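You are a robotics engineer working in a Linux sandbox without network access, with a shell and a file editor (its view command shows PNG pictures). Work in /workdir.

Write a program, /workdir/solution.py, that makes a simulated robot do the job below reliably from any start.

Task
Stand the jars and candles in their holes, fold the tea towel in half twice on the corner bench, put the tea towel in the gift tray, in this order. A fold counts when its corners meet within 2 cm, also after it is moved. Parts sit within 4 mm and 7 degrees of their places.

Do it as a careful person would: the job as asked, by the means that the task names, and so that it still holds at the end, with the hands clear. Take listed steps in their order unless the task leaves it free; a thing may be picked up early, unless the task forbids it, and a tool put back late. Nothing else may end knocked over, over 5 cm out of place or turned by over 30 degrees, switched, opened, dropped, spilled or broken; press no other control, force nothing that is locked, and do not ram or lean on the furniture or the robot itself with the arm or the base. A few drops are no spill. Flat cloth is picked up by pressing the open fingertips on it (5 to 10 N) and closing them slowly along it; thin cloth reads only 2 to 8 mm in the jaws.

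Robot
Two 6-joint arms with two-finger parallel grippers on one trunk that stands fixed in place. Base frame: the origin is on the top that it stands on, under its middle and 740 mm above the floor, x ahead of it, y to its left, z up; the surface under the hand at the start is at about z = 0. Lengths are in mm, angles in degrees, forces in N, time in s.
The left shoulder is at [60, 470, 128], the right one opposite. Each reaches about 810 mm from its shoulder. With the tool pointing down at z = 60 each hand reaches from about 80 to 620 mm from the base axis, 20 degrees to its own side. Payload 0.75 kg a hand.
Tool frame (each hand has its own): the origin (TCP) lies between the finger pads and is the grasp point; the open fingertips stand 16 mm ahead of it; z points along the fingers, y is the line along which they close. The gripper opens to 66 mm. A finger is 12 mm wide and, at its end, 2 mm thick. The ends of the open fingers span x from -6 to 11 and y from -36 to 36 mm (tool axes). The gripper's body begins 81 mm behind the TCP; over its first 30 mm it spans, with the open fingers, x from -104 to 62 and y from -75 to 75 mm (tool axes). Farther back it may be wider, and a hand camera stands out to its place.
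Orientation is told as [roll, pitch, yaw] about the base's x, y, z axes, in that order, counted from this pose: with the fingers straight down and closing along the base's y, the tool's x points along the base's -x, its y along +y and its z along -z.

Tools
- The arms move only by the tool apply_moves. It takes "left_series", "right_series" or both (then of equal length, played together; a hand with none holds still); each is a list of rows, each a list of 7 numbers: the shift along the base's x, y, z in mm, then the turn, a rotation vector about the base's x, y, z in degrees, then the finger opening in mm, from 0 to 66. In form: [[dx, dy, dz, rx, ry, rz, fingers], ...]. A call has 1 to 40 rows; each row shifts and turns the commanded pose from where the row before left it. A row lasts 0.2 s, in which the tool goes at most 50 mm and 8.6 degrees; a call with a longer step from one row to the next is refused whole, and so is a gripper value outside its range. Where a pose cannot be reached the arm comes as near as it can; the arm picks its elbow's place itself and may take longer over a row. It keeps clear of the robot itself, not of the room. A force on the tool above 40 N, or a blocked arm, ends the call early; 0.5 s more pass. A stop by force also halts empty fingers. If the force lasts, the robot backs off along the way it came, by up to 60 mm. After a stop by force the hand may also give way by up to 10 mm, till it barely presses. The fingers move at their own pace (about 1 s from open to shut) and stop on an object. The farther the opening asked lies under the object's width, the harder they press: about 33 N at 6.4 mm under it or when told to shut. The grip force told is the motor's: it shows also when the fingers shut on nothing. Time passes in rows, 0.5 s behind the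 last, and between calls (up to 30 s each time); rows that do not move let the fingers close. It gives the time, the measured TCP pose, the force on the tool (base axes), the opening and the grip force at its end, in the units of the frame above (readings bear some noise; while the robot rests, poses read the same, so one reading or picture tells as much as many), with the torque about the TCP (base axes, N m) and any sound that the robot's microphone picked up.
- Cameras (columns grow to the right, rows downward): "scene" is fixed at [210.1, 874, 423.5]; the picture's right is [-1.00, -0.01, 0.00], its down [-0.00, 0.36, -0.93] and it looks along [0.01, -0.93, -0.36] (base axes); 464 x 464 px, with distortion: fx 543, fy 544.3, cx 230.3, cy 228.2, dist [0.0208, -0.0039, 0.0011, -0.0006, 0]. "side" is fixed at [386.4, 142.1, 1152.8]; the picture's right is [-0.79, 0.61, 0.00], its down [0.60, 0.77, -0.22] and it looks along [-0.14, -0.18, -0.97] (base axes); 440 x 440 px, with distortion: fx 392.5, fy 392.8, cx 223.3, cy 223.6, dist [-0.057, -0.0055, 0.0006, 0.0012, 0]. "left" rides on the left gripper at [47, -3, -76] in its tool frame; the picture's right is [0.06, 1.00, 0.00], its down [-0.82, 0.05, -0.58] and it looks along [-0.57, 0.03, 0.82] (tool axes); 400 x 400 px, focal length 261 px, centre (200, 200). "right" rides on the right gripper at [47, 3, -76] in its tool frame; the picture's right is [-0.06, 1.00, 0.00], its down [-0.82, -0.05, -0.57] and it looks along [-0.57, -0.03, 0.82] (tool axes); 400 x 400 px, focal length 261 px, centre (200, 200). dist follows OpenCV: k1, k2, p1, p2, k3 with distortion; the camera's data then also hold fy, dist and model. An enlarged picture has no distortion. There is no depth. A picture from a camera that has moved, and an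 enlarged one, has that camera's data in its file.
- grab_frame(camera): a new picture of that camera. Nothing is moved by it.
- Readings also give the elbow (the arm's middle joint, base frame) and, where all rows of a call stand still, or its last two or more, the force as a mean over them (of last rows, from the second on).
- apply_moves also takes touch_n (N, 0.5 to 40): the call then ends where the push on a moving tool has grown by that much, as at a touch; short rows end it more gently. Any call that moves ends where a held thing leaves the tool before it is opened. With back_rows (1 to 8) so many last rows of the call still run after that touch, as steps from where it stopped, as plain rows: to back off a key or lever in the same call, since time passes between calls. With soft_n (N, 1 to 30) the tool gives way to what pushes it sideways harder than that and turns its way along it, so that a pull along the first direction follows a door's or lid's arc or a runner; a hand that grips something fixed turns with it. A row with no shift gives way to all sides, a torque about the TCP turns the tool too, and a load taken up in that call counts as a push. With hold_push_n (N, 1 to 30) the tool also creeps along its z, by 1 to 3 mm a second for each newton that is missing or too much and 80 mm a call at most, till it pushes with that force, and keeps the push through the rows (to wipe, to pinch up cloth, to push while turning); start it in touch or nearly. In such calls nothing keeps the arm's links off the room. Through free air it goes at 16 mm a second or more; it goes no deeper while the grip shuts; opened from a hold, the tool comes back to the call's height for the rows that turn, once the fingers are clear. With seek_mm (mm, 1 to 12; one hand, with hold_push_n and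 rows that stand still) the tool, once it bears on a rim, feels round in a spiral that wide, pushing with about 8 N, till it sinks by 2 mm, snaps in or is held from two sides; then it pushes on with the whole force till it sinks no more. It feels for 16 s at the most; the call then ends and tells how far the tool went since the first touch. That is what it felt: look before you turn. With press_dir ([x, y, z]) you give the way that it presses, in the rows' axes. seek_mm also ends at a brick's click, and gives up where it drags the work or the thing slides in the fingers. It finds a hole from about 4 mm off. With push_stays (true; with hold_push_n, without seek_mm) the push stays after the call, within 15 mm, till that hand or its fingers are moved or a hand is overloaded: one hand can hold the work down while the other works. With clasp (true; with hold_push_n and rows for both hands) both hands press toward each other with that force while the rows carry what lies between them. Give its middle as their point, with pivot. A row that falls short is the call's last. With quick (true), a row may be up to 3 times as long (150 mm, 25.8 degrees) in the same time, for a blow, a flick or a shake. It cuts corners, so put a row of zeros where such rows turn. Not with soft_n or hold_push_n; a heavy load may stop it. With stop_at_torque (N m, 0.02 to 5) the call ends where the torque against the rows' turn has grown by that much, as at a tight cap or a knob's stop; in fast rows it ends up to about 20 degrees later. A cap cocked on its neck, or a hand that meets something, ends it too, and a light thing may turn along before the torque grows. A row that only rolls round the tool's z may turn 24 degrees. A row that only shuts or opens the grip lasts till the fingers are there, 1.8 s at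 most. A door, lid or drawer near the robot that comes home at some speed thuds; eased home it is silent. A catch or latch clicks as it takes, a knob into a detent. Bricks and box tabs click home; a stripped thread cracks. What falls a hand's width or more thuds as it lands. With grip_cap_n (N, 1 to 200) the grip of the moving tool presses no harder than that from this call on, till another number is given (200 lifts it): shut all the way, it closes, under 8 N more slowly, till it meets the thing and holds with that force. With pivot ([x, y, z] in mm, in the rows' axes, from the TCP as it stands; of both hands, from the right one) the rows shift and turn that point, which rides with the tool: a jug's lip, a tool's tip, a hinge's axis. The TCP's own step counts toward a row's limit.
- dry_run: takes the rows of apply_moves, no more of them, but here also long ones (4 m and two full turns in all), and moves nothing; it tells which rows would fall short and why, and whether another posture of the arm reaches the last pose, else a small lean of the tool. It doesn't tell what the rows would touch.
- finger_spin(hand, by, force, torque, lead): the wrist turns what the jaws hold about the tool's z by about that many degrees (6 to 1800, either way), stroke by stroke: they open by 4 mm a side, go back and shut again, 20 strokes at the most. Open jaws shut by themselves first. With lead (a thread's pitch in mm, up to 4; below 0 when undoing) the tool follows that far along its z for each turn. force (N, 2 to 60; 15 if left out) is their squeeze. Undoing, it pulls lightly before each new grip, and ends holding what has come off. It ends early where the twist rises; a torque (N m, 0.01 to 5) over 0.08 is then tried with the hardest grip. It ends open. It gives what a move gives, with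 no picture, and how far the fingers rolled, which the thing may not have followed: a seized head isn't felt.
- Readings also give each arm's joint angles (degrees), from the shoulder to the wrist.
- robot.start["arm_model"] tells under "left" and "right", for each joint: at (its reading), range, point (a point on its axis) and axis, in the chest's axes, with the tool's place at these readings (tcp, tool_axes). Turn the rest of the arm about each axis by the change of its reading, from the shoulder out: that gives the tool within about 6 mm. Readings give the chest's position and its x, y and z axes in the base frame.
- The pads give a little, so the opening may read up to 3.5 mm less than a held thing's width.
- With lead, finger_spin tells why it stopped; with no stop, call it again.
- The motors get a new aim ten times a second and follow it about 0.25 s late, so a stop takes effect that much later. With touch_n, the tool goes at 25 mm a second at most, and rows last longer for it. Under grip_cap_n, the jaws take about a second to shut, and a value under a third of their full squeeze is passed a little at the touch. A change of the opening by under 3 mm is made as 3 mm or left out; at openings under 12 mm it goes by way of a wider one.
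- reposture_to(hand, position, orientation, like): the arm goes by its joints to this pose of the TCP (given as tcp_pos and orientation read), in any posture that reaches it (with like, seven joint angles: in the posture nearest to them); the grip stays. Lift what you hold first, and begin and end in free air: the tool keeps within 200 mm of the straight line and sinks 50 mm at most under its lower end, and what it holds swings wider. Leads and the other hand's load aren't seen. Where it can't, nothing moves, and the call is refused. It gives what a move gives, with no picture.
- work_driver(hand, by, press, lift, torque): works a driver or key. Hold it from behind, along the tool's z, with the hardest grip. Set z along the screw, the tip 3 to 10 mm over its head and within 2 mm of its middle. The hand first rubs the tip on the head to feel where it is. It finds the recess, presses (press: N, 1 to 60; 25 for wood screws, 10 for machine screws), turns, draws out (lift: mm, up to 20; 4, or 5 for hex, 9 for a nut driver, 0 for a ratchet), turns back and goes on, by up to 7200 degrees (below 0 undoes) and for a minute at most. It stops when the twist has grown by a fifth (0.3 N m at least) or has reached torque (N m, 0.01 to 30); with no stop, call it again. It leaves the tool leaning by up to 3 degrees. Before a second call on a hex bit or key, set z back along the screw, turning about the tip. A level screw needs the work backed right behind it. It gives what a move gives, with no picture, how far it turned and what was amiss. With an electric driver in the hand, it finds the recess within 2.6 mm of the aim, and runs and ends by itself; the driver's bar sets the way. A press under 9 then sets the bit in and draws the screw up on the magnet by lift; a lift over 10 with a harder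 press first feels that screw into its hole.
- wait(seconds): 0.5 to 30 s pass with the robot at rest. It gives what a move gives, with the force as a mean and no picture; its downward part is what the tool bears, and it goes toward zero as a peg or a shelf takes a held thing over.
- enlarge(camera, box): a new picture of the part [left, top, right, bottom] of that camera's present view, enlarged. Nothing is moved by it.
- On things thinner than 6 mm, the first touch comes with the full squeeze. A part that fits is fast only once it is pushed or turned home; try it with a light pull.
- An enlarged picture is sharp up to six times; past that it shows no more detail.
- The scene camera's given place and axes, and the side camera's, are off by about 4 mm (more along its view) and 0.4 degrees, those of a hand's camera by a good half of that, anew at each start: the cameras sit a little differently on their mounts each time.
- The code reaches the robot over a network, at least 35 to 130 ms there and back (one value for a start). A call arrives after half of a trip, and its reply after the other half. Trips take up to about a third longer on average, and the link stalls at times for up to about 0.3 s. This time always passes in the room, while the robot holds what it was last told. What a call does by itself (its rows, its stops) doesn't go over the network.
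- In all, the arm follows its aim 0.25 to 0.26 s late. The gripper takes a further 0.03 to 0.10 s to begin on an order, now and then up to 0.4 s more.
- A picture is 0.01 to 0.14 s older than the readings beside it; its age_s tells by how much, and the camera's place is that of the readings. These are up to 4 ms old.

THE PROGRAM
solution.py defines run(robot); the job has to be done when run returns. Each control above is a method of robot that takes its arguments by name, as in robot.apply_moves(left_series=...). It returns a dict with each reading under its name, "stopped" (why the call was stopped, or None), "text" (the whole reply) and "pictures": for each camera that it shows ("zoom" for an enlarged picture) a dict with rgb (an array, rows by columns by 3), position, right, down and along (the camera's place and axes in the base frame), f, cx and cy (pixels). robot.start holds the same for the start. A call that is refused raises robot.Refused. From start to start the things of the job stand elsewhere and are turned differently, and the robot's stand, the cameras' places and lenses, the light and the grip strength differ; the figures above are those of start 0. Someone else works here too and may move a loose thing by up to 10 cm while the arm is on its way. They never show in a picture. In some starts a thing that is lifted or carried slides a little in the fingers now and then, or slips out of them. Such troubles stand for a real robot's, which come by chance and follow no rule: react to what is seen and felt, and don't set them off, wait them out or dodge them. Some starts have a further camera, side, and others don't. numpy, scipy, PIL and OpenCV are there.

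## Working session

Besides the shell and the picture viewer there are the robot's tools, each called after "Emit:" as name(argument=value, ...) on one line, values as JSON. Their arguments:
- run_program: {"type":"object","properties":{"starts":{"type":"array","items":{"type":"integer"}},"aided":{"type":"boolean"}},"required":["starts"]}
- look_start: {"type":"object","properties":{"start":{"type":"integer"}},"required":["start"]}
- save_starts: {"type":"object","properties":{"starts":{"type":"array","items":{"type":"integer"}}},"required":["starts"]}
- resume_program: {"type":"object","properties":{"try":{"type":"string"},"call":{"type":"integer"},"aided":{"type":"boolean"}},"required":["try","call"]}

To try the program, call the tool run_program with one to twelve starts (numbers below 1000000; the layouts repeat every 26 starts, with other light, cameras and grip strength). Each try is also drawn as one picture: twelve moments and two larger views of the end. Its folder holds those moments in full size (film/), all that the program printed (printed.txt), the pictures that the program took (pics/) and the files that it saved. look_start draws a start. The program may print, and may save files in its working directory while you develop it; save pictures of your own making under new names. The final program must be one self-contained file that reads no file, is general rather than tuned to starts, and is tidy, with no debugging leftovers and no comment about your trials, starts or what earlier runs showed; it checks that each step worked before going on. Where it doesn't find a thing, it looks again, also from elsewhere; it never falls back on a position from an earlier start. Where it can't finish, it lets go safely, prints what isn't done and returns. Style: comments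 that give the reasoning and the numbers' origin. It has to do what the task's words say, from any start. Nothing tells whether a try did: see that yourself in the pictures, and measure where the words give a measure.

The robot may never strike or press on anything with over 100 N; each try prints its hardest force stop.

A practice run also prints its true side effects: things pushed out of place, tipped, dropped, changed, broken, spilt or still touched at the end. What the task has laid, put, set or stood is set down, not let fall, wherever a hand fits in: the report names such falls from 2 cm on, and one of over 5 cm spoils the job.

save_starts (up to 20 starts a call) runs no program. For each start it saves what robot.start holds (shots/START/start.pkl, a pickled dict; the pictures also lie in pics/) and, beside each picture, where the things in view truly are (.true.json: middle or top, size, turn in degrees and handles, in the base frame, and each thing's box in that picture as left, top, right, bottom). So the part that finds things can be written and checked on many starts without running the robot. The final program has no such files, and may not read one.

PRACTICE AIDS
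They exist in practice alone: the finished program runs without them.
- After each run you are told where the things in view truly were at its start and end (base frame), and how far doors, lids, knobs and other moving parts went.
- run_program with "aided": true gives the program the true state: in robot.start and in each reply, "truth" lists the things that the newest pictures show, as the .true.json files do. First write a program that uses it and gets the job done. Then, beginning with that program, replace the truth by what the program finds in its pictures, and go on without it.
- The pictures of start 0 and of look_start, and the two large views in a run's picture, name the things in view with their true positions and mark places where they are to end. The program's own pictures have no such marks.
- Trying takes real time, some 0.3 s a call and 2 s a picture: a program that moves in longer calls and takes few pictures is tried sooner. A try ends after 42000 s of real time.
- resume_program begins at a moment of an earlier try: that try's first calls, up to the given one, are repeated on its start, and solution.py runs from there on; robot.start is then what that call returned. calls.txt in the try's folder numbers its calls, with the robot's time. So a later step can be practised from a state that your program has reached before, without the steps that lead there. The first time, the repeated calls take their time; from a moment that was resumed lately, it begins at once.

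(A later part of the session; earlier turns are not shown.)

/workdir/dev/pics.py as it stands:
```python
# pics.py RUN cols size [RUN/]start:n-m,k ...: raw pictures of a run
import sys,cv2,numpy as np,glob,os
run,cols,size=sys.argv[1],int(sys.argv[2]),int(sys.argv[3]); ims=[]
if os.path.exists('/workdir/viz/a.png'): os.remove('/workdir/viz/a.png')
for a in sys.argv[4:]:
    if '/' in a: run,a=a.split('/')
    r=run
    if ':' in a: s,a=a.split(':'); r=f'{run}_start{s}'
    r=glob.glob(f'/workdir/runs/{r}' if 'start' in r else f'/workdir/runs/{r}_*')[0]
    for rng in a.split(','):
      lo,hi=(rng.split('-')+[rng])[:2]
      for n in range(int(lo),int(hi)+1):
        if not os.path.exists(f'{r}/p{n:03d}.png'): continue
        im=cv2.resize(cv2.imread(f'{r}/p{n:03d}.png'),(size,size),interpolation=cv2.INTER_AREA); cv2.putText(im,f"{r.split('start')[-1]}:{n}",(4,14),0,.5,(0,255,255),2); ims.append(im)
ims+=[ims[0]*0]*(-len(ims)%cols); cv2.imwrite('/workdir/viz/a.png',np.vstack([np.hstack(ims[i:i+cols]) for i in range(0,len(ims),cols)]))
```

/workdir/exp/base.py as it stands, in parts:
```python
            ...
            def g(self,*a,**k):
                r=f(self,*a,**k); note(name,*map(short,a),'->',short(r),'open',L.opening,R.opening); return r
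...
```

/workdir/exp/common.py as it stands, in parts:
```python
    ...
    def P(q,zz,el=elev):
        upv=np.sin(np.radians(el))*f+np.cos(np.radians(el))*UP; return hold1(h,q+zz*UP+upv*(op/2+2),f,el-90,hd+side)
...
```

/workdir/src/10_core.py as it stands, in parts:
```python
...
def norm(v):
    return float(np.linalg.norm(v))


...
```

Emit:
run_program(starts=[3,4,5,7,8,10,11,13], aided=true)

```text
start 3: the program ran to its end; ended at 389 s after 186 calls; force stops 0; side effects: none; picture: runs/114_start3/film.png
truly, at the start (base frame, mm): gift tray middle [389.0, -252.0, 12.0], turned -177.0 degrees; jam jar middle [246.0, 367.0, 33.0], turned -112.0 degrees; jam jar middle [315.0, 356.0, 33.0], turned -85.0 degrees; jam jar middle [380.0, 349.0, 33.0], turned 136.0 degrees; beeswax candle middle [409.0, 283.0, 41.0], turned -6.0 degrees; beeswax candle middle [296.0, 307.0, 41.0], turned 82.0 degrees; beeswax candle middle [365.0, 292.0, 41.0], turned 23.0 degrees; tea towel middle [388.0, -16.0, 22.0], its own corners [[412.0, 101.0, 2.0], [337.0, -28.0, 1.0], [403.0, -121.0, 7.0], [478.0, 27.0, 1.0]], 24% lying open; corner bench top [300.0, -22.0, 0.0], turned -90.0 degrees; gift tray top [386.0, -195.0, 6.0], turned -177.0 degrees; plywood goods board middle [318.0, 325.0, 5.0], turned -85.0 degrees; green t-shirt middle [378.0, 510.0, 35.0], its own corners (two of the hem, then the upper outer ends) [[281.0, 489.0, 2.0], [371.0, 475.0, 1.0], [450.0, 439.0, 1.0], [344.0, 608.0, 1.0]], the middle of its top edge [476.0, 549.0, 8.0], 22% lying open
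truly, at the end (base frame, mm): gift tray middle [395.0, -250.0, 12.0], turned -177.0 degrees; jam jar middle [246.0, 367.0, 33.0], turned -112.0 degrees; jam jar middle [315.0, 356.0, 33.0], turned -85.0 degrees; jam jar middle [380.0, 349.0, 33.0], turned 136.0 degrees; beeswax candle middle [409.0, 283.0, 41.0], turned -6.0 degrees; beeswax candle middle [296.0, 307.0, 41.0], turned 82.0 degrees; beeswax candle middle [365.0, 292.0, 41.0], turned 23.0 degrees; tea towel middle [395.0, -190.0, 10.0], its own corners [[293.0, -129.0, 7.0], [290.0, -146.0, 18.0], [306.0, -135.0, 7.0], [316.0, -143.0, 8.0]], 28% lying open; corner bench top [300.0, -22.0, 0.0], turned -90.0 degrees; gift tray top [393.0, -193.0, 6.0], turned -177.0 degrees; plywood goods board middle [318.0, 325.0, 5.0], turned -85.0 degrees; green t-shirt middle [378.0, 510.0, 35.0], its own corners (two of the hem, then the upper outer ends) [[281.0, 489.0, 2.0], [371.0, 475.0, 1.0], [450.0, 439.0, 1.0], [344.0, 608.0, 1.0]], the middle of its top edge [476.0, 549.0, 8.0], 22% lying open

start 4: the program ran to its end; ended at 425 s after 197 calls; force stops 0; side effects: none; picture: runs/114_start4/film.png
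truly, at the start (base frame, mm): gift tray middle [346.0, -276.0, 12.0], turned -30.0 degrees; jam jar middle [306.0, 314.0, 33.0], turned -88.0 degrees; jam jar middle [380.0, 317.0, 33.0], turned -88.0 degrees; jam jar middle [470.0, 308.0, 33.0], turned 18.0 degrees; beeswax candle middle [325.0, 258.0, 41.0], turned -3.0 degrees; beeswax candle middle [382.0, 249.0, 41.0], turned -88.0 degrees; beeswax candle middle [386.0, 195.0, 35.0], turned 107.0 degrees; tea towel middle [403.0, -7.0, 23.0], its own corners [[418.0, 100.0, 2.0], [356.0, -30.0, 1.0], [433.0, -119.0, 1.0], [487.0, 58.0, 1.0]], 24% lying open; corner bench top [350.0, -72.0, 0.0], turned -90.0 degrees; gift tray top [317.0, -325.0, 6.0], turned -30.0 degrees; plywood goods board middle [381.0, 285.0, 5.0], turned -88.0 degrees; green t-shirt middle [429.0, 460.0, 35.0], its own corners (two of the hem, then the upper outer ends) [[331.0, 438.0, 2.0], [421.0, 425.0, 1.0], [500.0, 389.0, 1.0], [394.0, 558.0, 1.0]], the middle of its top edge [526.0, 499.0, 8.0], 22% lying open
truly, at the end (base frame, mm): gift tray middle [351.0, -262.0, 12.0], turned -30.0 degrees; jam jar middle [306.0, 314.0, 33.0], turned -88.0 degrees; jam jar middle [380.0, 317.0, 33.0], turned -88.0 degrees; jam jar middle [470.0, 308.0, 33.0], turned 18.0 degrees; beeswax candle middle [325.0, 258.0, 41.0], turned -3.0 degrees; beeswax candle middle [382.0, 249.0, 41.0], turned -88.0 degrees; beeswax candle middle [386.0, 195.0, 35.0], turned 107.0 degrees; tea towel middle [317.0, -306.0, 10.0], its own corners [[271.0, -201.0, 10.0], [256.0, -214.0, 15.0], [271.0, -205.0, 7.0], [266.0, -207.0, 8.0]], 27% lying open; corner bench top [350.0, -72.0, 0.0], turned -90.0 degrees; gift tray top [323.0, -311.0, 6.0], turned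 -30.0 degrees; plywood goods board middle [381.0, 285.0, 5.0], turned -88.0 degrees; green t-shirt middle [429.0, 460.0, 35.0], its own corners (two of the hem, then the upper outer ends) [[331.0, 438.0, 2.0], [421.0, 425.0, 1.0], [500.0, 389.0, 1.0], [394.0, 558.0, 1.0]], the middle of its top edge [526.0, 499.0, 8.0], 22% lying open

start 5: the program ran to its end; ended at 532 s after 250 calls; force stops 0; side effects: none; picture: runs/114_start5/film.png
truly, at the start (base frame, mm): gift tray middle [332.0, -246.0, 12.0], turned 50.0 degrees; jam jar middle [248.0, 337.0, 33.0], turned -123.0 degrees; jam jar middle [350.0, 320.0, 33.0], turned 88.0 degrees; jam jar middle [422.0, 322.0, 33.0], turned -49.0 degrees; beeswax candle middle [256.0, 276.0, 41.0], turned -90.0 degrees; beeswax candle middle [337.0, 268.0, 41.0], turned 77.0 degrees; beeswax candle middle [423.0, 258.0, 41.0], turned 64.0 degrees; tea towel middle [371.0, -17.0, 23.0], its own corners [[382.0, 89.0, 2.0], [315.0, -38.0, 1.0], [377.0, -139.0, 25.0], [457.0, 47.0, 1.0]], 22% lying open; corner bench top [300.0, -22.0, 0.0], turned -90.0 degrees; gift tray top [376.0, -283.0, 6.0], turned 50.0 degrees; plywood goods board middle [330.0, 312.0, 5.0], turned -90.0 degrees; green t-shirt middle [379.0, 510.0, 35.0], its own corners (two of the hem, then the upper outer ends) [[281.0, 488.0, 2.0], [371.0, 475.0, 1.0], [450.0, 439.0, 1.0], [344.0, 608.0, 1.0]], the middle of its top edge [476.0, 549.0, 8.0], 22% lying open
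truly, at the end (base frame, mm): gift tray middle [313.0, -265.0, 12.0], turned 50.0 degrees; jam jar middle [248.0, 337.0, 33.0], turned -123.0 degrees; jam jar middle [350.0, 320.0, 33.0], turned 88.0 degrees; jam jar middle [422.0, 322.0, 33.0], turned -49.0 degrees; beeswax candle middle [256.0, 276.0, 41.0], turned -90.0 degrees; beeswax candle middle [337.0, 268.0, 41.0], turned 77.0 degrees; beeswax candle middle [423.0, 258.0, 41.0], turned 64.0 degrees; tea towel middle [346.0, -280.0, 10.0], its own corners [[235.0, -308.0, 9.0], [246.0, -316.0, 22.0], [239.0, -306.0, 7.0], [239.0, -311.0, 8.0]], 27% lying open; corner bench top [300.0, -22.0, 0.0], turned -90.0 degrees; gift tray top [356.0, -302.0, 6.0], turned 50.0 degrees; plywood goods board middle [330.0, 312.0, 5.0], turned -90.0 degrees; green t-shirt middle [379.0, 510.0, 35.0], its own corners (two of the hem, then the upper outer ends) [[281.0, 488.0, 2.0], [371.0, 475.0, 1.0], [450.0, 439.0, 1.0], [344.0, 608.0, 1.0]], the middle of its top edge [476.0, 549.0, 8.0], 22% lying open

start 7: the program ran to its end; ended at 485 s after 242 calls; force stops 2, the hardest at 40 N; side effects: none; picture: runs/114_start7/film.png
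truly, at the start (base frame, mm): gift tray middle [410.0, -368.0, 12.0], turned -85.0 degrees; jam jar middle [321.0, 388.0, 33.0], turned -86.0 degrees; jam jar middle [395.0, 393.0, 33.0], turned -86.0 degrees; jam jar middle [456.0, 390.0, 33.0], turned 130.0 degrees; beeswax candle middle [326.0, 320.0, 41.0], turned -86.0 degrees; beeswax candle middle [392.0, 311.0, 41.0], turned -76.0 degrees; beeswax candle middle [473.0, 330.0, 41.0], turned -86.0 degrees; tea towel middle [447.0, 113.0, 21.0], its own corners [[483.0, 220.0, 1.0], [398.0, 104.0, 1.0], [431.0, -8.0, 1.0], [537.0, 188.0, 2.0]], 19% lying open; corner bench top [350.0, 28.0, 0.0], turned -90.0 degrees; gift tray top [353.0, -373.0, 6.0], turned -85.0 degrees; plywood goods board middle [397.0, 361.0, 5.0], turned -86.0 degrees; green t-shirt middle [428.0, 560.0, 35.0], its own corners (two of the hem, then the upper outer ends) [[331.0, 539.0, 2.0], [421.0, 525.0, 1.0], [500.0, 489.0, 1.0], [394.0, 658.0, 1.0]], the middle of its top edge [526.0, 599.0, 8.0], 22% lying open
truly, at the end (base frame, mm): gift tray middle [410.0, -368.0, 12.0], turned -85.0 degrees; jam jar middle [321.0, 388.0, 33.0], turned -86.0 degrees; jam jar middle [395.0, 393.0, 33.0], turned -86.0 degrees; jam jar middle [456.0, 390.0, 33.0], turned 130.0 degrees; beeswax candle middle [326.0, 320.0, 41.0], turned -86.0 degrees; beeswax candle middle [392.0, 311.0, 41.0], turned -76.0 degrees; beeswax candle middle [473.0, 330.0, 41.0], turned -86.0 degrees; tea towel middle [345.0, -380.0, 10.0], its own corners [[275.0, -471.0, 7.0], [291.0, -476.0, 13.0], [300.0, -482.0, 7.0], [300.0, -483.0, 9.0]], 26% lying open; corner bench top [350.0, 28.0, 0.0], turned -90.0 degrees; gift tray top [353.0, -373.0, 6.0],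 turned -85.0 degrees; plywood goods board middle [397.0, 361.0, 5.0], turned -86.0 degrees; green t-shirt middle [428.0, 560.0, 35.0], its own corners (two of the hem, then the upper outer ends) [[331.0, 539.0, 2.0], [421.0, 525.0, 1.0], [500.0, 489.0, 1.0], [394.0, 658.0, 1.0]], the middle of its top edge [526.0, 599.0, 8.0], 22% lying open

start 8: the program ran to its end; ended at 399 s after 184 calls; force stops 0; side effects: none; picture: runs/114_start8/film.png
truly, at the start (base frame, mm): gift tray middle [347.0, -313.0, 12.0], turned -115.0 degrees; jam jar middle [333.0, 283.0, 33.0], turned 133.0 degrees; jam jar middle [399.0, 300.0, 33.0], turned 72.0 degrees; jam jar middle [453.0, 287.0, 33.0], turned -94.0 degrees; beeswax candle middle [323.0, 224.0, 41.0], turned 0.0 degrees; beeswax candle middle [390.0, 210.0, 41.0], turned -2.0 degrees; beeswax candle middle [473.0, 209.0, 41.0], turned 144.0 degrees; tea towel middle [447.0, -21.0, 21.0], its own corners [[468.0, 96.0, 1.0], [390.0, -26.0, 1.0], [424.0, -153.0, 1.0], [524.0, 47.0, 1.0]], 25% lying open; corner bench top [350.0, -72.0, 0.0], turned -90.0 degrees; gift tray top [295.0, -288.0, 6.0], turned -115.0 degrees; plywood goods board middle [378.0, 259.0, 5.0], turned -94.0 degrees; green t-shirt middle [429.0, 460.0, 35.0], its own corners (two of the hem, then the upper outer ends) [[331.0, 438.0, 2.0], [421.0, 425.0, 1.0], [500.0, 389.0, 1.0], [394.0, 558.0, 1.0]], the middle of its top edge [526.0, 499.0, 8.0], 22% lying open
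truly, at the end (base frame, mm): gift tray middle [349.0, -322.0, 12.0], turned -114.0 degrees; jam jar middle [333.0, 283.0, 33.0], turned 133.0 degrees; jam jar middle [399.0, 300.0, 33.0], turned 72.0 degrees; jam jar middle [453.0, 287.0, 33.0], turned -94.0 degrees; beeswax candle middle [323.0, 224.0, 41.0], turned 0.0 degrees; beeswax candle middle [390.0, 210.0, 41.0], turned -2.0 degrees; beeswax candle middle [473.0, 209.0, 41.0], turned 144.0 degrees; tea towel middle [292.0, -298.0, 10.0], its own corners [[189.0, -352.0, 10.0], [207.0, -368.0, 16.0], [201.0, -359.0, 7.0], [202.0, -361.0, 9.0]], 28% lying open; corner bench top [350.0, -72.0, 0.0], turned -90.0 degrees; gift tray top [297.0, -299.0, 6.0], turned -114.0 degrees; plywood goods board middle [378.0, 259.0, 5.0], turned -94.0 degrees; green t-shirt middle [429.0, 460.0, 35.0], its own corners (two of the hem, then the upper outer ends) [[331.0, 438.0, 2.0], [421.0, 425.0, 1.0], [500.0, 389.0, 1.0], [394.0, 558.0, 1.0]], the middle of its top edge [526.0, 499.0, 8.0], 22% lying open

start 10: the program ran to its end; ended at 452 s after 218 calls; force stops 0; side effects: none; picture: runs/114_start10/film.png
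truly, at the start (base frame, mm): gift tray middle [358.0, -174.0, 12.0], turned 144.0 degrees; jam jar middle [310.0, 367.0, 33.0], turned -83.0 degrees; jam jar middle [384.0, 376.0, 33.0], turned -83.0 degrees; jam jar middle [458.0, 396.0, 33.0], turned 84.0 degrees; beeswax candle middle [355.0, 316.0, 41.0], turned -87.0 degrees; beeswax candle middle [416.0, 328.0, 41.0], turned 104.0 degrees; beeswax candle middle [496.0, 300.0, 41.0], turned 111.0 degrees; tea towel middle [421.0, 91.0, 24.0], its own corners [[440.0, 201.0, 1.0], [372.0, 74.0, 3.0], [413.0, -22.0, 1.0], [511.0, 130.0, 22.0]], 18% lying open; corner bench top [350.0, 28.0, 0.0], turned -90.0 degrees; gift tray top [391.0, -128.0, 6.0], turned 144.0 degrees; plywood goods board middle [388.0, 344.0, 5.0], turned -83.0 degrees
truly, at the end (base frame, mm): gift tray middle [353.0, -162.0, 12.0], turned 145.0 degrees; jam jar middle [310.0, 367.0, 33.0], turned -83.0 degrees; jam jar middle [384.0, 376.0, 33.0], turned -83.0 degrees; jam jar middle [458.0, 396.0, 33.0], turned 84.0 degrees; beeswax candle middle [355.0, 316.0, 41.0], turned -87.0 degrees; beeswax candle middle [416.0, 328.0, 41.0], turned 104.0 degrees; beeswax candle middle [496.0, 300.0, 41.0], turned 111.0 degrees; tea towel middle [387.0, -118.0, 12.0], its own corners [[398.0, -230.0, 7.0], [409.0, -222.0, 13.0], [428.0, -221.0, 7.0], [432.0, -221.0, 8.0]], 27% lying open; corner bench top [350.0, 28.0, 0.0], turned -90.0 degrees; gift tray top [386.0, -116.0, 6.0], turned 145.0 degrees; plywood goods board middle [388.0, 344.0, 5.0], turned -83.0 degrees; green t-shirt middle [428.0, 560.0, 35.0], its own corners (two of the hem, then the upper outer ends) [[331.0, 539.0, 2.0], [421.0, 525.0, 1.0], [500.0, 489.0, 1.0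], [394.0, 658.0, 1.0]], the middle of its top edge [526.0, 599.0, 8.0], 22% lying open

start 11: the program ran to its end; ended at 404 s after 188 calls; force stops 0; side effects: none; picture: runs/114_start11/film.png
truly, at the start (base frame, mm): gift tray middle [280.0, -196.0, 12.0], turned 94.0 degrees; jam jar middle [324.0, 343.0, 33.0], turned -112.0 degrees; jam jar middle [383.0, 365.0, 33.0], turned -84.0 degrees; jam jar middle [456.0, 373.0, 33.0], turned -84.0 degrees; beeswax candle middle [316.0, 289.0, 41.0], turned -84.0 degrees; beeswax candle middle [420.0, 282.0, 41.0], turned -140.0 degrees; beeswax candle middle [474.0, 321.0, 41.0], turned -114.0 degrees; tea towel middle [446.0, 49.0, 22.0], its own corners [[461.0, 158.0, 1.0], [396.0, 45.0, 1.0], [433.0, -62.0, 1.0], [525.0, 94.0, 2.0]], 21% lying open; corner bench top [350.0, 28.0, 0.0], turned -90.0 degrees; gift tray top [337.0, -193.0, 6.0], turned 94.0 degrees; plywood goods board middle [386.0, 333.0, 5.0], turned -84.0 degrees
truly, at the end (base frame, mm): gift tray middle [277.0, -195.0, 12.0], turned 93.0 degrees; jam jar middle [324.0, 343.0, 33.0], turned -112.0 degrees; jam jar middle [383.0, 365.0, 33.0], turned -84.0 degrees; jam jar middle [456.0, 373.0, 33.0], turned -84.0 degrees; beeswax candle middle [316.0, 289.0, 41.0], turned -84.0 degrees; beeswax candle middle [420.0, 282.0, 41.0], turned -140.0 degrees; beeswax candle middle [474.0, 321.0, 41.0], turned -114.0 degrees; tea towel middle [330.0, -188.0, 10.0], its own corners [[264.0, -280.0, 9.0], [280.0, -279.0, 24.0], [270.0, -284.0, 7.0], [275.0, -286.0, 8.0]], 27% lying open; corner bench top [350.0, 28.0, 0.0], turned -90.0 degrees; gift tray top [334.0, -192.0, 6.0], turned 93.0 degrees; plywood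 goods board middle [386.0, 333.0, 5.0], turned -84.0 degrees; green t-shirt middle [428.0, 560.0, 35.0], its own corners (two of the hem, then the upper outer ends) [[331.0, 539.0, 2.0], [421.0, 525.0, 1.0], [500.0, 489.0, 1.0], [394.0, 658.0, 1.0]], the middle of its top edge [526.0, 599.0, 8.0], 22% lying open

start 13: the program ran to its end; ended at 421 s after 209 calls; force stops 0; side effects: none; picture: runs/114_start13/film.png
truly, at the start (base frame, mm): gift tray middle [319.0, -244.0, 12.0], turned -154.0 degrees; jam jar middle [245.0, 356.0, 33.0], turned -87.0 degrees; jam jar middle [319.0, 360.0, 33.0], turned -87.0 degrees; jam jar middle [393.0, 365.0, 33.0], turned -87.0 degrees; beeswax candle middle [283.0, 295.0, 41.0], turned -66.0 degrees; beeswax candle middle [323.0, 293.0, 41.0], turned -87.0 degrees; beeswax candle middle [417.0, 278.0, 41.0], turned 5.0 degrees; tea towel middle [395.0, -15.0, 25.0], its own corners [[420.0, 90.0, 2.0], [337.0, -25.0, 2.0], [377.0, -139.0, 11.0], [476.0, 23.0, 1.0]], 24% lying open; corner bench top [300.0, -22.0, 0.0], turned -90.0 degrees; gift tray top [293.0, -193.0, 6.0], turned -154.0 degrees; plywood goods board middle [321.0, 328.0, 5.0], turned -87.0 degrees; green t-shirt middle [378.0, 510.0, 35.0], its own corners (two of the hem, then the upper outer ends) [[281.0, 489.0, 2.0], [371.0, 475.0, 1.0], [450.0, 439.0, 1.0], [344.0, 608.0, 1.0]], the middle of its top edge [476.0, 549.0, 8.0], 22% lying open
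truly, at the end (base frame, mm): gift tray middle [322.0, -249.0, 12.0], turned -153.0 degrees; jam jar middle [245.0, 356.0, 33.0], turned -87.0 degrees; jam jar middle [319.0, 360.0, 33.0], turned -87.0 degrees; jam jar middle [393.0, 365.0, 33.0], turned -87.0 degrees; beeswax candle middle [283.0, 295.0, 41.0], turned -66.0 degrees; beeswax candle middle [323.0, 293.0, 41.0], turned -87.0 degrees; beeswax candle middle [417.0, 278.0, 41.0], turned 5.0 degrees; tea towel middle [294.0, -202.0, 10.0], its own corners [[184.0, -186.0, 15.0], [186.0, -205.0, 21.0], [183.0, -198.0, 8.0], [204.0, -205.0, 9.0]], 27% lying open; corner bench top [300.0, -22.0, 0.0], turned -90.0 degrees; gift tray top [297.0, -198.0, 6.0], turned -153.0 degrees; plywood goods board middle [321.0, 328.0, 5.0], turned -87.0 degrees; green t-shirt middle [378.0, 510.0, 35.0], its own corners (two of the hem, then the upper outer ends) [[281.0, 489.0, 2.0], [371.0, 475.0, 1.0], [450.0, 439.0, 1.0], [344.0, 608.0, 1.0]], the middle of its top edge [476.0, 549.0, 8.0], 22% lying open
```

```bash
cd /workdir; cat > dev/brief.py <<'EOF'
# brief.py RUN [starts]: one line per start: the steps and the true gaps
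import sys,glob,re
run=sys.argv[1]
for d in sorted(glob.glob(f'/workdir/runs/{run}_start*'),key=lambda d:int(d.split('start')[-1])):
    s=d.split('start')[-1]
    if sys.argv[2:] and s not in sys.argv[2:]: continue
    out=[]
    for l in open(d+'/notes.txt'):
        m=re.match(r'#(\d+) t(\d+) (\S+)(.*)',l)
        if not m:
            if 'CRASH' in l: out.append('CRASH')
            continue
        n,t,w,r=m.groups(); g=re.search(r'gaps \[(.*)\]',r); g=g and [int(v) for v in g.group(1).split(',')]
        if w=='HALF': mm=re.search(r'miss(\d+)',r); out.append(f"H#{n}({'%d,%d'%tuple(g[:2]) if g else '?'}|m{mm and mm.group(1)})")
        elif w=='QUARTER': mm=re.search(r"', (-?\d+), (\d+), (\d+), ([\d.]+)",r); out.append(f"Q#{n}({max(g) if g else '?'}|{mm and mm.group(2)}x{mm and mm.group(3)})")
        elif w in('hang_out','pull_apart','widen','shake_out'): out.append(w[:4]+('' if '-> True' in r else '-'))
        elif w=='stretch': out.append('str'+re.search(r'} (\d+)',r).group(1))
        elif w=='FLAT': out.append('F(%s)'%','.join(re.findall(r's(-?[\d.]+)',r)))
        elif w in('SLIP','TROUBLE','STOP'): out.append(f'{w}#{n}'+r[:60].rstrip())
        elif w=='PARTS': out.append(f'|#{n}')
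        elif w in('stand_up','set_down'): out.append(w)
        elif w=='END': out.append(f'END t{t}')
    print(s+':',' '.join(out))
EOF
python3 dev/brief.py 114; grep -h -E "HALF|QUARTER" runs/114_start{3,7,10,8}/notes.txt | cut -c1-200
```

```text
3: |#43 pull hang F(1.8,2.6) str16 F(-0.7,0.3) H#101(2,20|m2) H#109(2,21|m6) Q#138(25|141x202) Q#146(31|140x207) Q#176(29|147x213) Q#185(28|147x211) END t389
4: |#45 pull hang F(2.9,2.4) str19 F(-0.4,-0.5) H#103(3,8|m8) H#111(5,7|m8) Q#140(17|142x199) Q#148(17|141x200) Q#180(20|144x205) Q#196(20|144x205) END t425
5: |#48 pull wide hang hang hang F(1.2,1.2) str10 F(-0.7,-0.7) H#149(22,5|m8) H#157(23,4|m8) H#165(20,5|m8) H#173(21,4|m9) Q#202(17|139x198) Q#210(16|135x203) Q#240(21|141x210) Q#249(19|137x206) END t532
7: |#31 pull hang F(1.2,1.9) str12 F(-0.1,0.4) H#90(7,6|m11) H#98(8,6|m9) H#106(7,6|m9) STOP#116 stopped in row 5 (right hand): the held thing left the tool SLIP#116 ['fold_again', 'fold_over', 'carry'] 65.7 0.0 set_down H#120(8,6|m10) STOP#130 stopped in row 5 (right hand): the held thing left the tool SLIP#130 ['fold_again', 'fold_over', 'carry'] 65.7 0.1 set_down H#134(7,6|m15) Q#163(31|143x213) Q#171(34|144x209) STOP#185 stopped in row 4 (right hand): the force on the tool passed SLIP#185 ['stow', 'take_quarter', 'carry'] 1.7 65.8 set_down Q#189(34|145x210) STOP#203 stopped in row 3 (right hand): the force on the tool passed SLIP#203 ['stow', 'take_quarter', 'carry'] 1.8 65.7 set_down Q#207(33|145x210) Q#239(27|152x207) Q#241(27|152x206) END t485
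8: |#38 pull hang F(1.7,2.1) str15 F(-1.2,-0.8) H#96(2,4|m7) H#104(3,5|m7) Q#134(13|142x201) Q#142(8|140x208) Q#172(24|150x205) Q#183(24|150x204) END t399
10: |#45 pull wide hang F(1.2,1.2) str11 F(-0.1,0.5) H#115(7,9|m8) H#123(9,9|m14) H#131(6,9|m10) Q#160(26|146x202) Q#168(26|143x203) Q#199(35|149x210) Q#217(35|148x210) END t452
11: |#38 pull hang F(2.0,1.3) str13 F(0.1,0.0) H#96(28,6|m9) H#104(22,5|m8) Q#133(26|142x203) Q#141(22|142x210) Q#171(21|146x204) Q#187(21|146x204) END t404
13: |#41 pull hang F(1.8,2.2) str15 F(0.9,1.1) str11 F(-1.4,-1.1) H#114(8,31|m9) H#122(11,31|m10) H#130(7,31|m9) Q#161(35|146x204) Q#169(37|146x208) Q#199(28|145x206) Q#208(28|145x206) END t421
#101 t212 HALF [38] Half(299,23,0)a-179 n9 miss2 drift4 c196/196 (396,160,3) (394,160,1) (401,-115,1) (388,-99,3) gaps [2, 20, 259, 275, 275, 259]
#109 t238 HALF [39] Half(333,65,0)a-98 n9 miss6 drift2 c196/194 (218,184,2) (220,185,1) (487,140,1) (469,129,3) gaps [2, 21, 256, 270, 272, 255]
#138 t288 QUARTER [42] ('(393,49,0)', -7, 141, 202, 0.95) (476,141,2) (472,139,13) (476,134,1) (458,123,2) gaps [11, 21, 25, 13, 7, 23]
#146 t309 QUARTER [43] ('(390,45,0)', -69, 140, 207, 0.95) (514,16,1) (508,18,12) (504,15,1) (484,26,2) gaps [12, 22, 31, 12, 10, 27]
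#176 t369 QUARTER [45] ('(412,-300,0)', 94, 147, 213, 0.91) (312,-237,7) (307,-255,18) (325,-242,7) (334,-251,8) gaps [21, 12, 26, 24, 13, 29]
#185 t387 QUARTER [47] ('(394,-193,0)', 274, 147, 211, 0.91) (293,-129,7) (290,-146,18) (306,-135,7) (316,-143,8) gaps [20, 12, 26, 22, 14, 28]
#90 t192 HALF [35] Half(297,19,0)a180 n9 miss11 drift2 c196/196 (396,159,3) (389,156,1) (389,-119,1) (391,-113,2) gaps [7, 6, 272, 275, 278, 269]
#98 t221 HALF [36] Half(327,63,0)a-96 n9 miss9 drift4 c194/196 (203,183,2) (211,182,1) (473,145,1) (467,147,2) gaps [8, 6, 266, 264, 272, 258]
#106 t237 HALF [37] Half(335,62,0)a-91 n9 miss9 drift4 c194/196 (200,170,2) (207,171,1) (474,156,1) (468,158,2) gaps [7, 6, 268, 267, 274, 261]
#120 t262 HALF [40] Half(334,61,0)a-91 n9 miss10 drift4 c195/196 (198,169,2) (206,170,1) (474,154,1) (468,156,2) gaps [8, 6, 270, 268, 276, 262]
#134 t286 HALF [43] Half(331,59,0)a-91 n9 miss15 drift3 c195/194 (193,164,3) (200,164,1) (472,151,1) (466,153,2) gaps [7, 6, 273, 272, 279, 266]
#163 t335 QUARTER [46] ('(400,55,0)', 2, 143, 213, 0.91) (470,150,1) (462,149,7) (449,166,1) (443,167,2) gaps [10, 6, 31, 22, 26, 26]
#171 t355 QUARTER [47] ('(390,40,0)', -72, 144, 209, 0.89) (499,-1,1) (490,2,5) (504,31,1) (502,33,3) gaps [10, 3, 34, 32, 32, 33]
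#189 t386 QUARTER [49] ('(388,38,0)', -70, 145, 210, 0.9) (499,1,1) (490,5,5) (503,33,1) (501,35,3) gaps [10, 3, 34, 31, 32, 32]
#207 t419 QUARTER [51] ('(387,37,0)', -68, 145, 210, 0.91) (498,4,1) (490,7,6) (502,35,1) (500,37,3) gaps [9, 3, 33, 30, 31, 31]
#239 t480 QUARTER [53] ('(348,-380,0)', 182, 152, 207, 0.89) (275,-471,7) (291,-476,13) (300,-482,7) (300,-483,9) gaps [17, 2, 27, 12, 27, 12]
#241 t482 QUARTER [54] ('(349,-379,0)', 182, 152, 206, 0.9) (275,-471,7) (291,-476,13) (300,-482,7) (300,-483,9) gaps [17, 2, 27, 12, 27, 12]
#115 t245 HALF [41] Half(302,39,0)a-180 n9 miss8 drift3 c196/196 (400,178,5) (397,172,1) (394,-103,1) (398,-95,2) gaps [7, 9, 273, 275, 281, 267]
#123 t271 HALF [42] Half(324,58,0)a-95 n9 miss14 drift6 c200/195 (207,178,8) (213,176,1) (471,134,1) (464,140,2) gaps [9, 9, 259, 261, 267, 253]
#131 t286 HALF [43] Half(335,64,0)a-92 n9 miss10 drift4 c200/196 (205,174,4) (210,172,1) (480,147,1) (472,151,2) gaps [6, 9, 267, 271, 276, 262]
#160 t336 QUARTER [46] ('(399,60,0)', -2, 146, 202, 0.93) (478,141,1) (467,136,9) (466,154,1) (458,159,2) gaps [14, 9, 26, 19, 17, 25]
#168 t356 QUARTER [47] ('(405,56,0)', -70, 143, 203, 0.94) (514,18,1) (498,25,9) (518,36,1) (516,43,2) gaps [19, 7, 25, 24, 18, 26]
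#199 t416 QUARTER [49] ('(398,-307,0)', 227, 149, 210, 0.87) (415,-419,7) (426,-411,13) (445,-410,7) (449,-409,8) gaps [14, 4, 35, 19, 31, 23]
#217 t450 QUARTER [52] ('(382,-117,0)', 228, 148, 210, 0.88) (398,-230,7) (409,-222,13) (428,-221,7) (432,-221,8) gaps [14, 4, 35, 19, 31, 23]
#96 t211 HALF [36] Half(299,8,0)a-180 n9 miss7 drift1 c196/196 (397,144,3) (395,144,1) (395,-130,1) (398,-127,2) gaps [2, 4, 271, 274, 274, 271]
#104 t242 HALF [37] Half(344,14,0)a-102 n9 miss7 drift2 c198/196 (233,137,3) (236,136,1) (496,69,1) (494,74,2) gaps [3, 5, 268, 268, 271, 265]
#134 t297 QUARTER [40] ('(415,0,0)', -19, 142, 201, 0.93) (500,69,4) (498,63,9) (509,61,1) (509,66,2) gaps [8, 5, 9, 13, 12, 13]
#142 t319 QUARTER [41] ('(406,1,0)', -71, 140, 208, 0.9) (515,-27,4) (512,-30,8) (513,-35,1) (514,-33,2) gaps [5, 2, 6, 8, 8, 7]
#172 t377 QUARTER [43] ('(345,-327,0)', 156, 150, 205, 0.91) (236,-384,10) (254,-400,16) (249,-391,7) (249,-393,9) gaps [24, 2, 15, 13, 15, 11]
#183 t396 QUARTER [45] ('(297,-295,0)', 336, 150, 204, 0.91) (189,-352,10) (207,-368,16) (201,-359,7) (202,-361,9) gaps [24, 3, 15, 14, 14, 11]
```

```bash
cd /workdir && for s in 3 5 11 13 4 8; do echo "== $s"; grep -E "LOOK|HALF" runs/114_start$s/notes.txt | grep -B2 -m1 HALF | cut -c1-170; done; python3 dev/pics.py 114 4 480 3:36,38 5:48,50 11:34,36 13:40,42
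```

```text
== 3
#74 t155 LOOK [28, 29, 30, 31] (451,138,1) (223,165,3) (197,-105,1) (494,-85,7) gaps [229, 297, 227, 271, 351, 368]
#86 t177 LOOK [32, 33, 34, 35] (451,136,1) (216,174,3) (195,-102,1) (500,-93,7) gaps [238, 305, 234, 276, 349, 389]
#101 t212 HALF [38] Half(299,23,0)a-179 n9 miss2 drift4 c196/196 (396,160,3) (394,160,1) (401,-115,1) (388,-99,3) gaps [2, 20, 259, 275, 275, 259]
== 5
#121 t264 LOOK [41, 42, 43, 44] (465,156,3) (202,152,3) (197,-121,1) (470,-100,18) gaps [263, 274, 256, 273, 385, 368]
#134 t286 LOOK [45, 46, 47, 48] (464,156,3) (200,157,3) (199,-119,1) (470,-111,16) gaps [264, 271, 267, 276, 381, 380]
#149 t329 HALF [51] Half(295,18,0)a-180 n9 miss8 drift0 c197/198 (400,157,2) (383,142,1) (400,-120,1) (402,-115,2) gaps [22, 5, 272, 262, 277, 257]
== 11
#69 t142 LOOK [26, 27, 28, 29] (490,161,1) (182,158,3) (163,-109,1) (439,-106,1) gaps [308, 276, 271, 267, 424, 368]
#81 t164 LOOK [30, 31, 32, 33] (489,155,1) (180,162,3) (166,-113,1) (443,-114,1) gaps [309, 277, 272, 275, 419, 381]
#96 t202 HALF [36] Half(293,25,0)a-178 n9 miss9 drift2 c195/197 (384,164,6) (362,147,1) (393,-111,1) (397,-106,2) gaps [28, 6, 270, 259, 275, 255]
== 13
#87 t171 LOOK [34, 35, 36, 37] (531,163,11) (165,148,3) (171,-127,1) (453,-73,3) gaps [366, 287, 248, 275, 462, 363]
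#99 t192 LOOK [38, 39, 40, 41] (530,161,10) (162,154,3) (170,-122,1) (456,-75,3) gaps [368, 289, 247, 276, 458, 372]
#114 t232 HALF [44] Half(299,31,0)a179 n9 miss9 drift3 c196/196 (396,166,9) (397,163,1) (388,-111,5) (371,-85,2) gaps [8, 31, 252, 274, 277, 249]
== 4
#76 t160 LOOK [27, 28, 29, 30] (511,142,1) (181,138,5) (170,-130,1) (451,-110,3) gaps [330, 281, 259, 268, 436, 366]
#88 t181 LOOK [31, 32, 33, 34] (504,141,1) (178,143,5) (171,-132,1) (458,-117,3) gaps [326, 287, 262, 275, 430, 382]
#103 t224 HALF [37] Half(290,3,0)a-180 n9 miss8 drift1 c197/198 (392,139,2) (389,138,1) (388,-139,1) (393,-132,1) gaps [3, 8, 271, 277, 278, 270]
== 8
#69 t145 LOOK [26, 27, 28, 29] (507,149,1) (200,136,4) (189,-133,1) (448,-118,1) gaps [307, 259, 273, 269, 425, 355]
#81 t168 LOOK [30, 31, 32, 33] (506,146,1) (194,141,4) (191,-133,1) (453,-124,1) gaps [312, 262, 275, 274, 420, 370]
#96 t211 HALF [36] Half(299,8,0)a-180 n9 miss7 drift1 c196/196 (397,144,3) (395,144,1) (395,-130,1) (398,-127,2) gaps [2, 4, 271, 274, 274, 271]
```

```bash
cd /workdir && python3 dev/pics.py 114 4 480 3:34,38 5:47,51 11:32,36 13:40,44
```

```text
(no output)
```

View /workdir/viz/a.png

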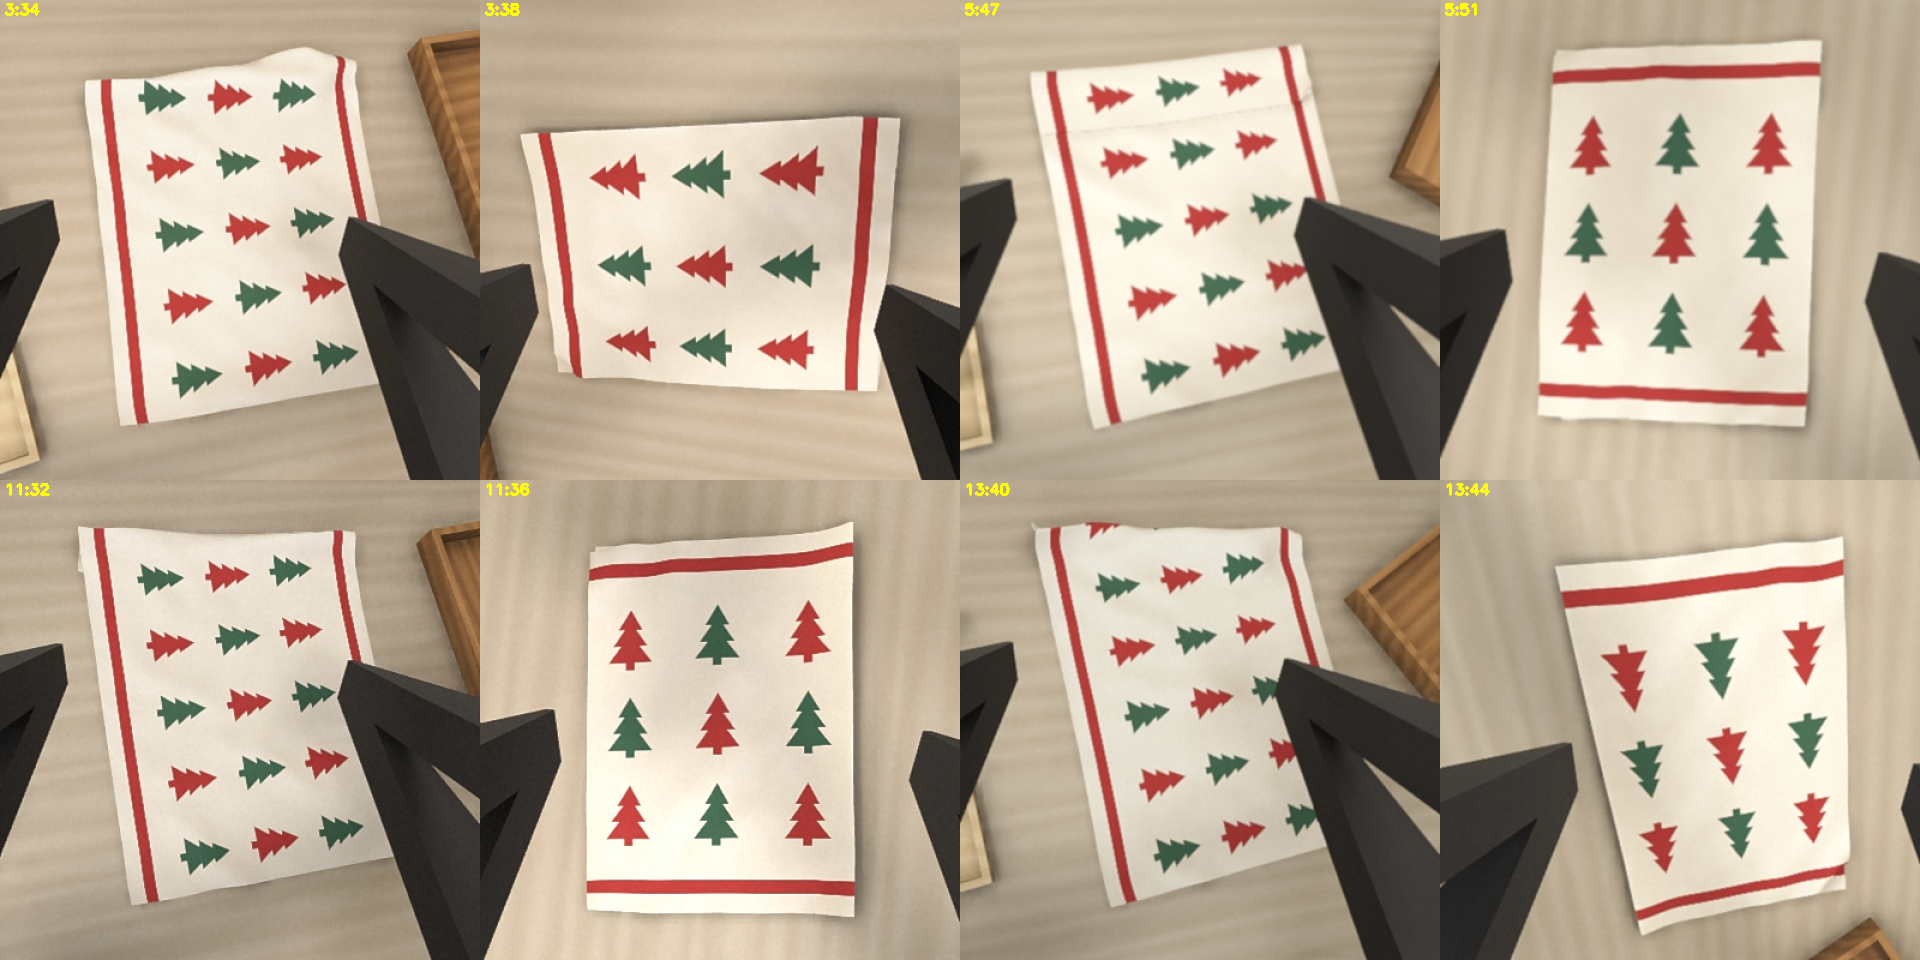

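```bash
cd /workdir && cat > dev/corn.py <<'EOF'
# corn.py RUN [starts]: corners per stage in the towel's frame (along, across, z), relative to corner 2
import sys,glob,re,numpy as np
run=sys.argv[1]
for d in sorted(glob.glob(f'/workdir/runs/{run}_start*'),key=lambda d:int(d.split('start')[-1])):
    s=d.split('start')[-1]
    if sys.argv[2:] and s not in sys.argv[2:]: continue
    last=None; tag=''
    for l in open(d+'/notes.txt'):
        if 'fold_over' in l and 'SLIP' not in l: tag='fold2'
        if 'take_quarter' in l and 'SLIP' not in l: tag='bay'
        m=re.match(r'#(\d+) t\d+ (QUARTER|HALF) (.*)',l)
        if not m or 'gaps' not in l: continue
        C=np.array(re.findall(r'\((-?\d+),(-?\d+),(-?\d+)\)',l)[-4:],float)
        if m.group(2)=='HALF':
            a=re.search(r'\)a(-?\d+)',l)
            if not a: continue
            a=np.radians(float(a.group(1))+180); U=np.array([[np.cos(a),np.sin(a),0],[-np.sin(a),np.cos(a),0]])
            half=f"half top-bottom: left {(U@(C[0]-C[1])).round()} right {(U@(C[3]-C[2])).round()} w {np.linalg.norm(C[1]-C[2]):.0f}"; continue
        q=re.search(r"'\((-?\d+),(-?\d+),0\)', (-?\d+), (\d+), (\d+)",l)
        if not q: continue
        mid=np.array([float(q.group(1)),float(q.group(2)),0]); a=np.radians(float(q.group(3)))
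        U=np.array([[-np.sin(a),np.cos(a),0],[np.cos(a),np.sin(a),0]])
        if (U@(C.mean(0)-mid))[0]<0: U=-U
        o=np.argsort(C[:,2]+[0,0,0,0]); P=np.c_[(C-C[2])@U.T,C[:,2]]
        g=max(np.linalg.norm(C[i]-C[j]) for i in range(4) for j in range(i))
        if last is not None and np.abs(P-last).max()<2.5: continue
        if tag=='fold2': print(s,half)
        last=P; print(f"  {tag or 'turn':6}",' '.join(f"c{i}({P[i,0]:3.0f},{P[i,1]:3.0f},z{P[i,2]:2.0f})" for i in(3,0,1)),f"max {g:.0f} {q.group(4)}x{q.group(5)}"); tag=''
EOF
python3 dev/corn.py 114
```

```text
3 half top-bottom: left [-1.  2.] right [-13.  16.] w 271
  fold2  c3(-13,-17,z 2) c0(  7, -1,z 2) c1(  4, -5,z13) max 25 141x202
  turn   c3(-15,-17,z 2) c0( 10,  3,z 1) c1(  5, -1,z12) max 32 140x207
  bay    c3( -8,-10,z 8) c0( 13,  6,z 7) c1( 19,-12,z18) max 29 147x213
4 half top-bottom: left [-2.  5.] right [4. 7.] w 271
  fold2  c3(  6, -7,z 1) c0( -0,  3,z 6) c1(  4,-13,z12) max 18 142x199
  turn   c3(  3, -5,z 2) c0( -4,  6,z 5) c1( -2,-10,z10) max 17 141x200
  bay    c3(  3, -4,z 8) c0(  3,  2,z10) c1(  9,-16,z15) max 20 144x205
5 half top-bottom: left [16. 14.] right [1. 4.] w 259
  fold2  c3(  0, -4,z 2) c0( -1,  2,z 4) c1( -4, -9,z16) max 18 139x198
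  bay    c3(  4, -3,z 8) c0(  4,  2,z 9) c1(  6,-14,z22) max 22 141x210
  turn   c3(  4, -3,z 8) c0(  4,  2,z 9) c1(  3,-12,z22) max 19 137x206
7 half top-bottom: left [-0.  7.] right [2. 6.] w 272
  fold2  c3(  1, -6,z 2) c0(-17, 20,z 1) c1(-17, 12,z 7) max 32 143x213
  turn   c3( -1, -3,z 3) c0(-15, 29,z 1) c1(-22, 23,z 5) max 34 144x209
  bay    c3(  1,  0,z 9) c0(-12, 25,z 7) c1( -6,  9,z13) max 28 152x207
8 half top-bottom: left [0. 3.] right [4. 3.] w 268
  fold2  c3(  5, -2,z 2) c0(  5,-11,z 4) c1( -2,-11,z 9) max 14 142x201
  turn   c3(  2, -2,z 2) c0(  4, -7,z 4) c1(  1, -5,z 8) max 9 140x208
  bay    c3(  2, -1,z 9) c0( -1, 15,z10) c1(  6, -8,z16) max 25 150x205
10 half top-bottom: left [2. 5.] right [4. 8.] w 271
  fold2  c3(  5, -8,z 2) c0(-13, 12,z 1) c1(-18,  2,z 9) max 27 146x202
  turn   c3(  1, -7,z 2) c0(-10, 16,z 1) c1(-23,  3,z 9) max 26 143x203
  bay    c3(  2, -3,z 8) c0(-16, 27,z 7) c1(-13, 14,z13) max 35 149x210
11 half top-bottom: left [18. 13.] right [3. 5.] w 259
  fold2  c3(  4, -4,z 2) c0( -9,  9,z 4) c1(-14, -6,z21) max 26 142x203
  turn   c3(  2, -4,z 2) c0( -9, 11,z 1) c1(-13, -1,z18) max 23 142x210
  bay    c3(  2, -5,z 8) c0( -4,  6,z 9) c1( -5,-10,z24) max 22 146x204
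13 half top-bottom: left [-1.  3.] right [-17.  26.] w 273
  fold2  c3(-17,-25,z 3) c0(-14,  8,z17) c1( -6,-10,z26) max 36 146x204
  turn   c3(-18,-25,z 3) c0(-15, 11,z15) c1(-12, -6,z23) max 37 146x208
  bay    c3(-15,-16,z 9) c0( -7, 10,z15) c1(  1, -8,z20) max 28 145x206
```

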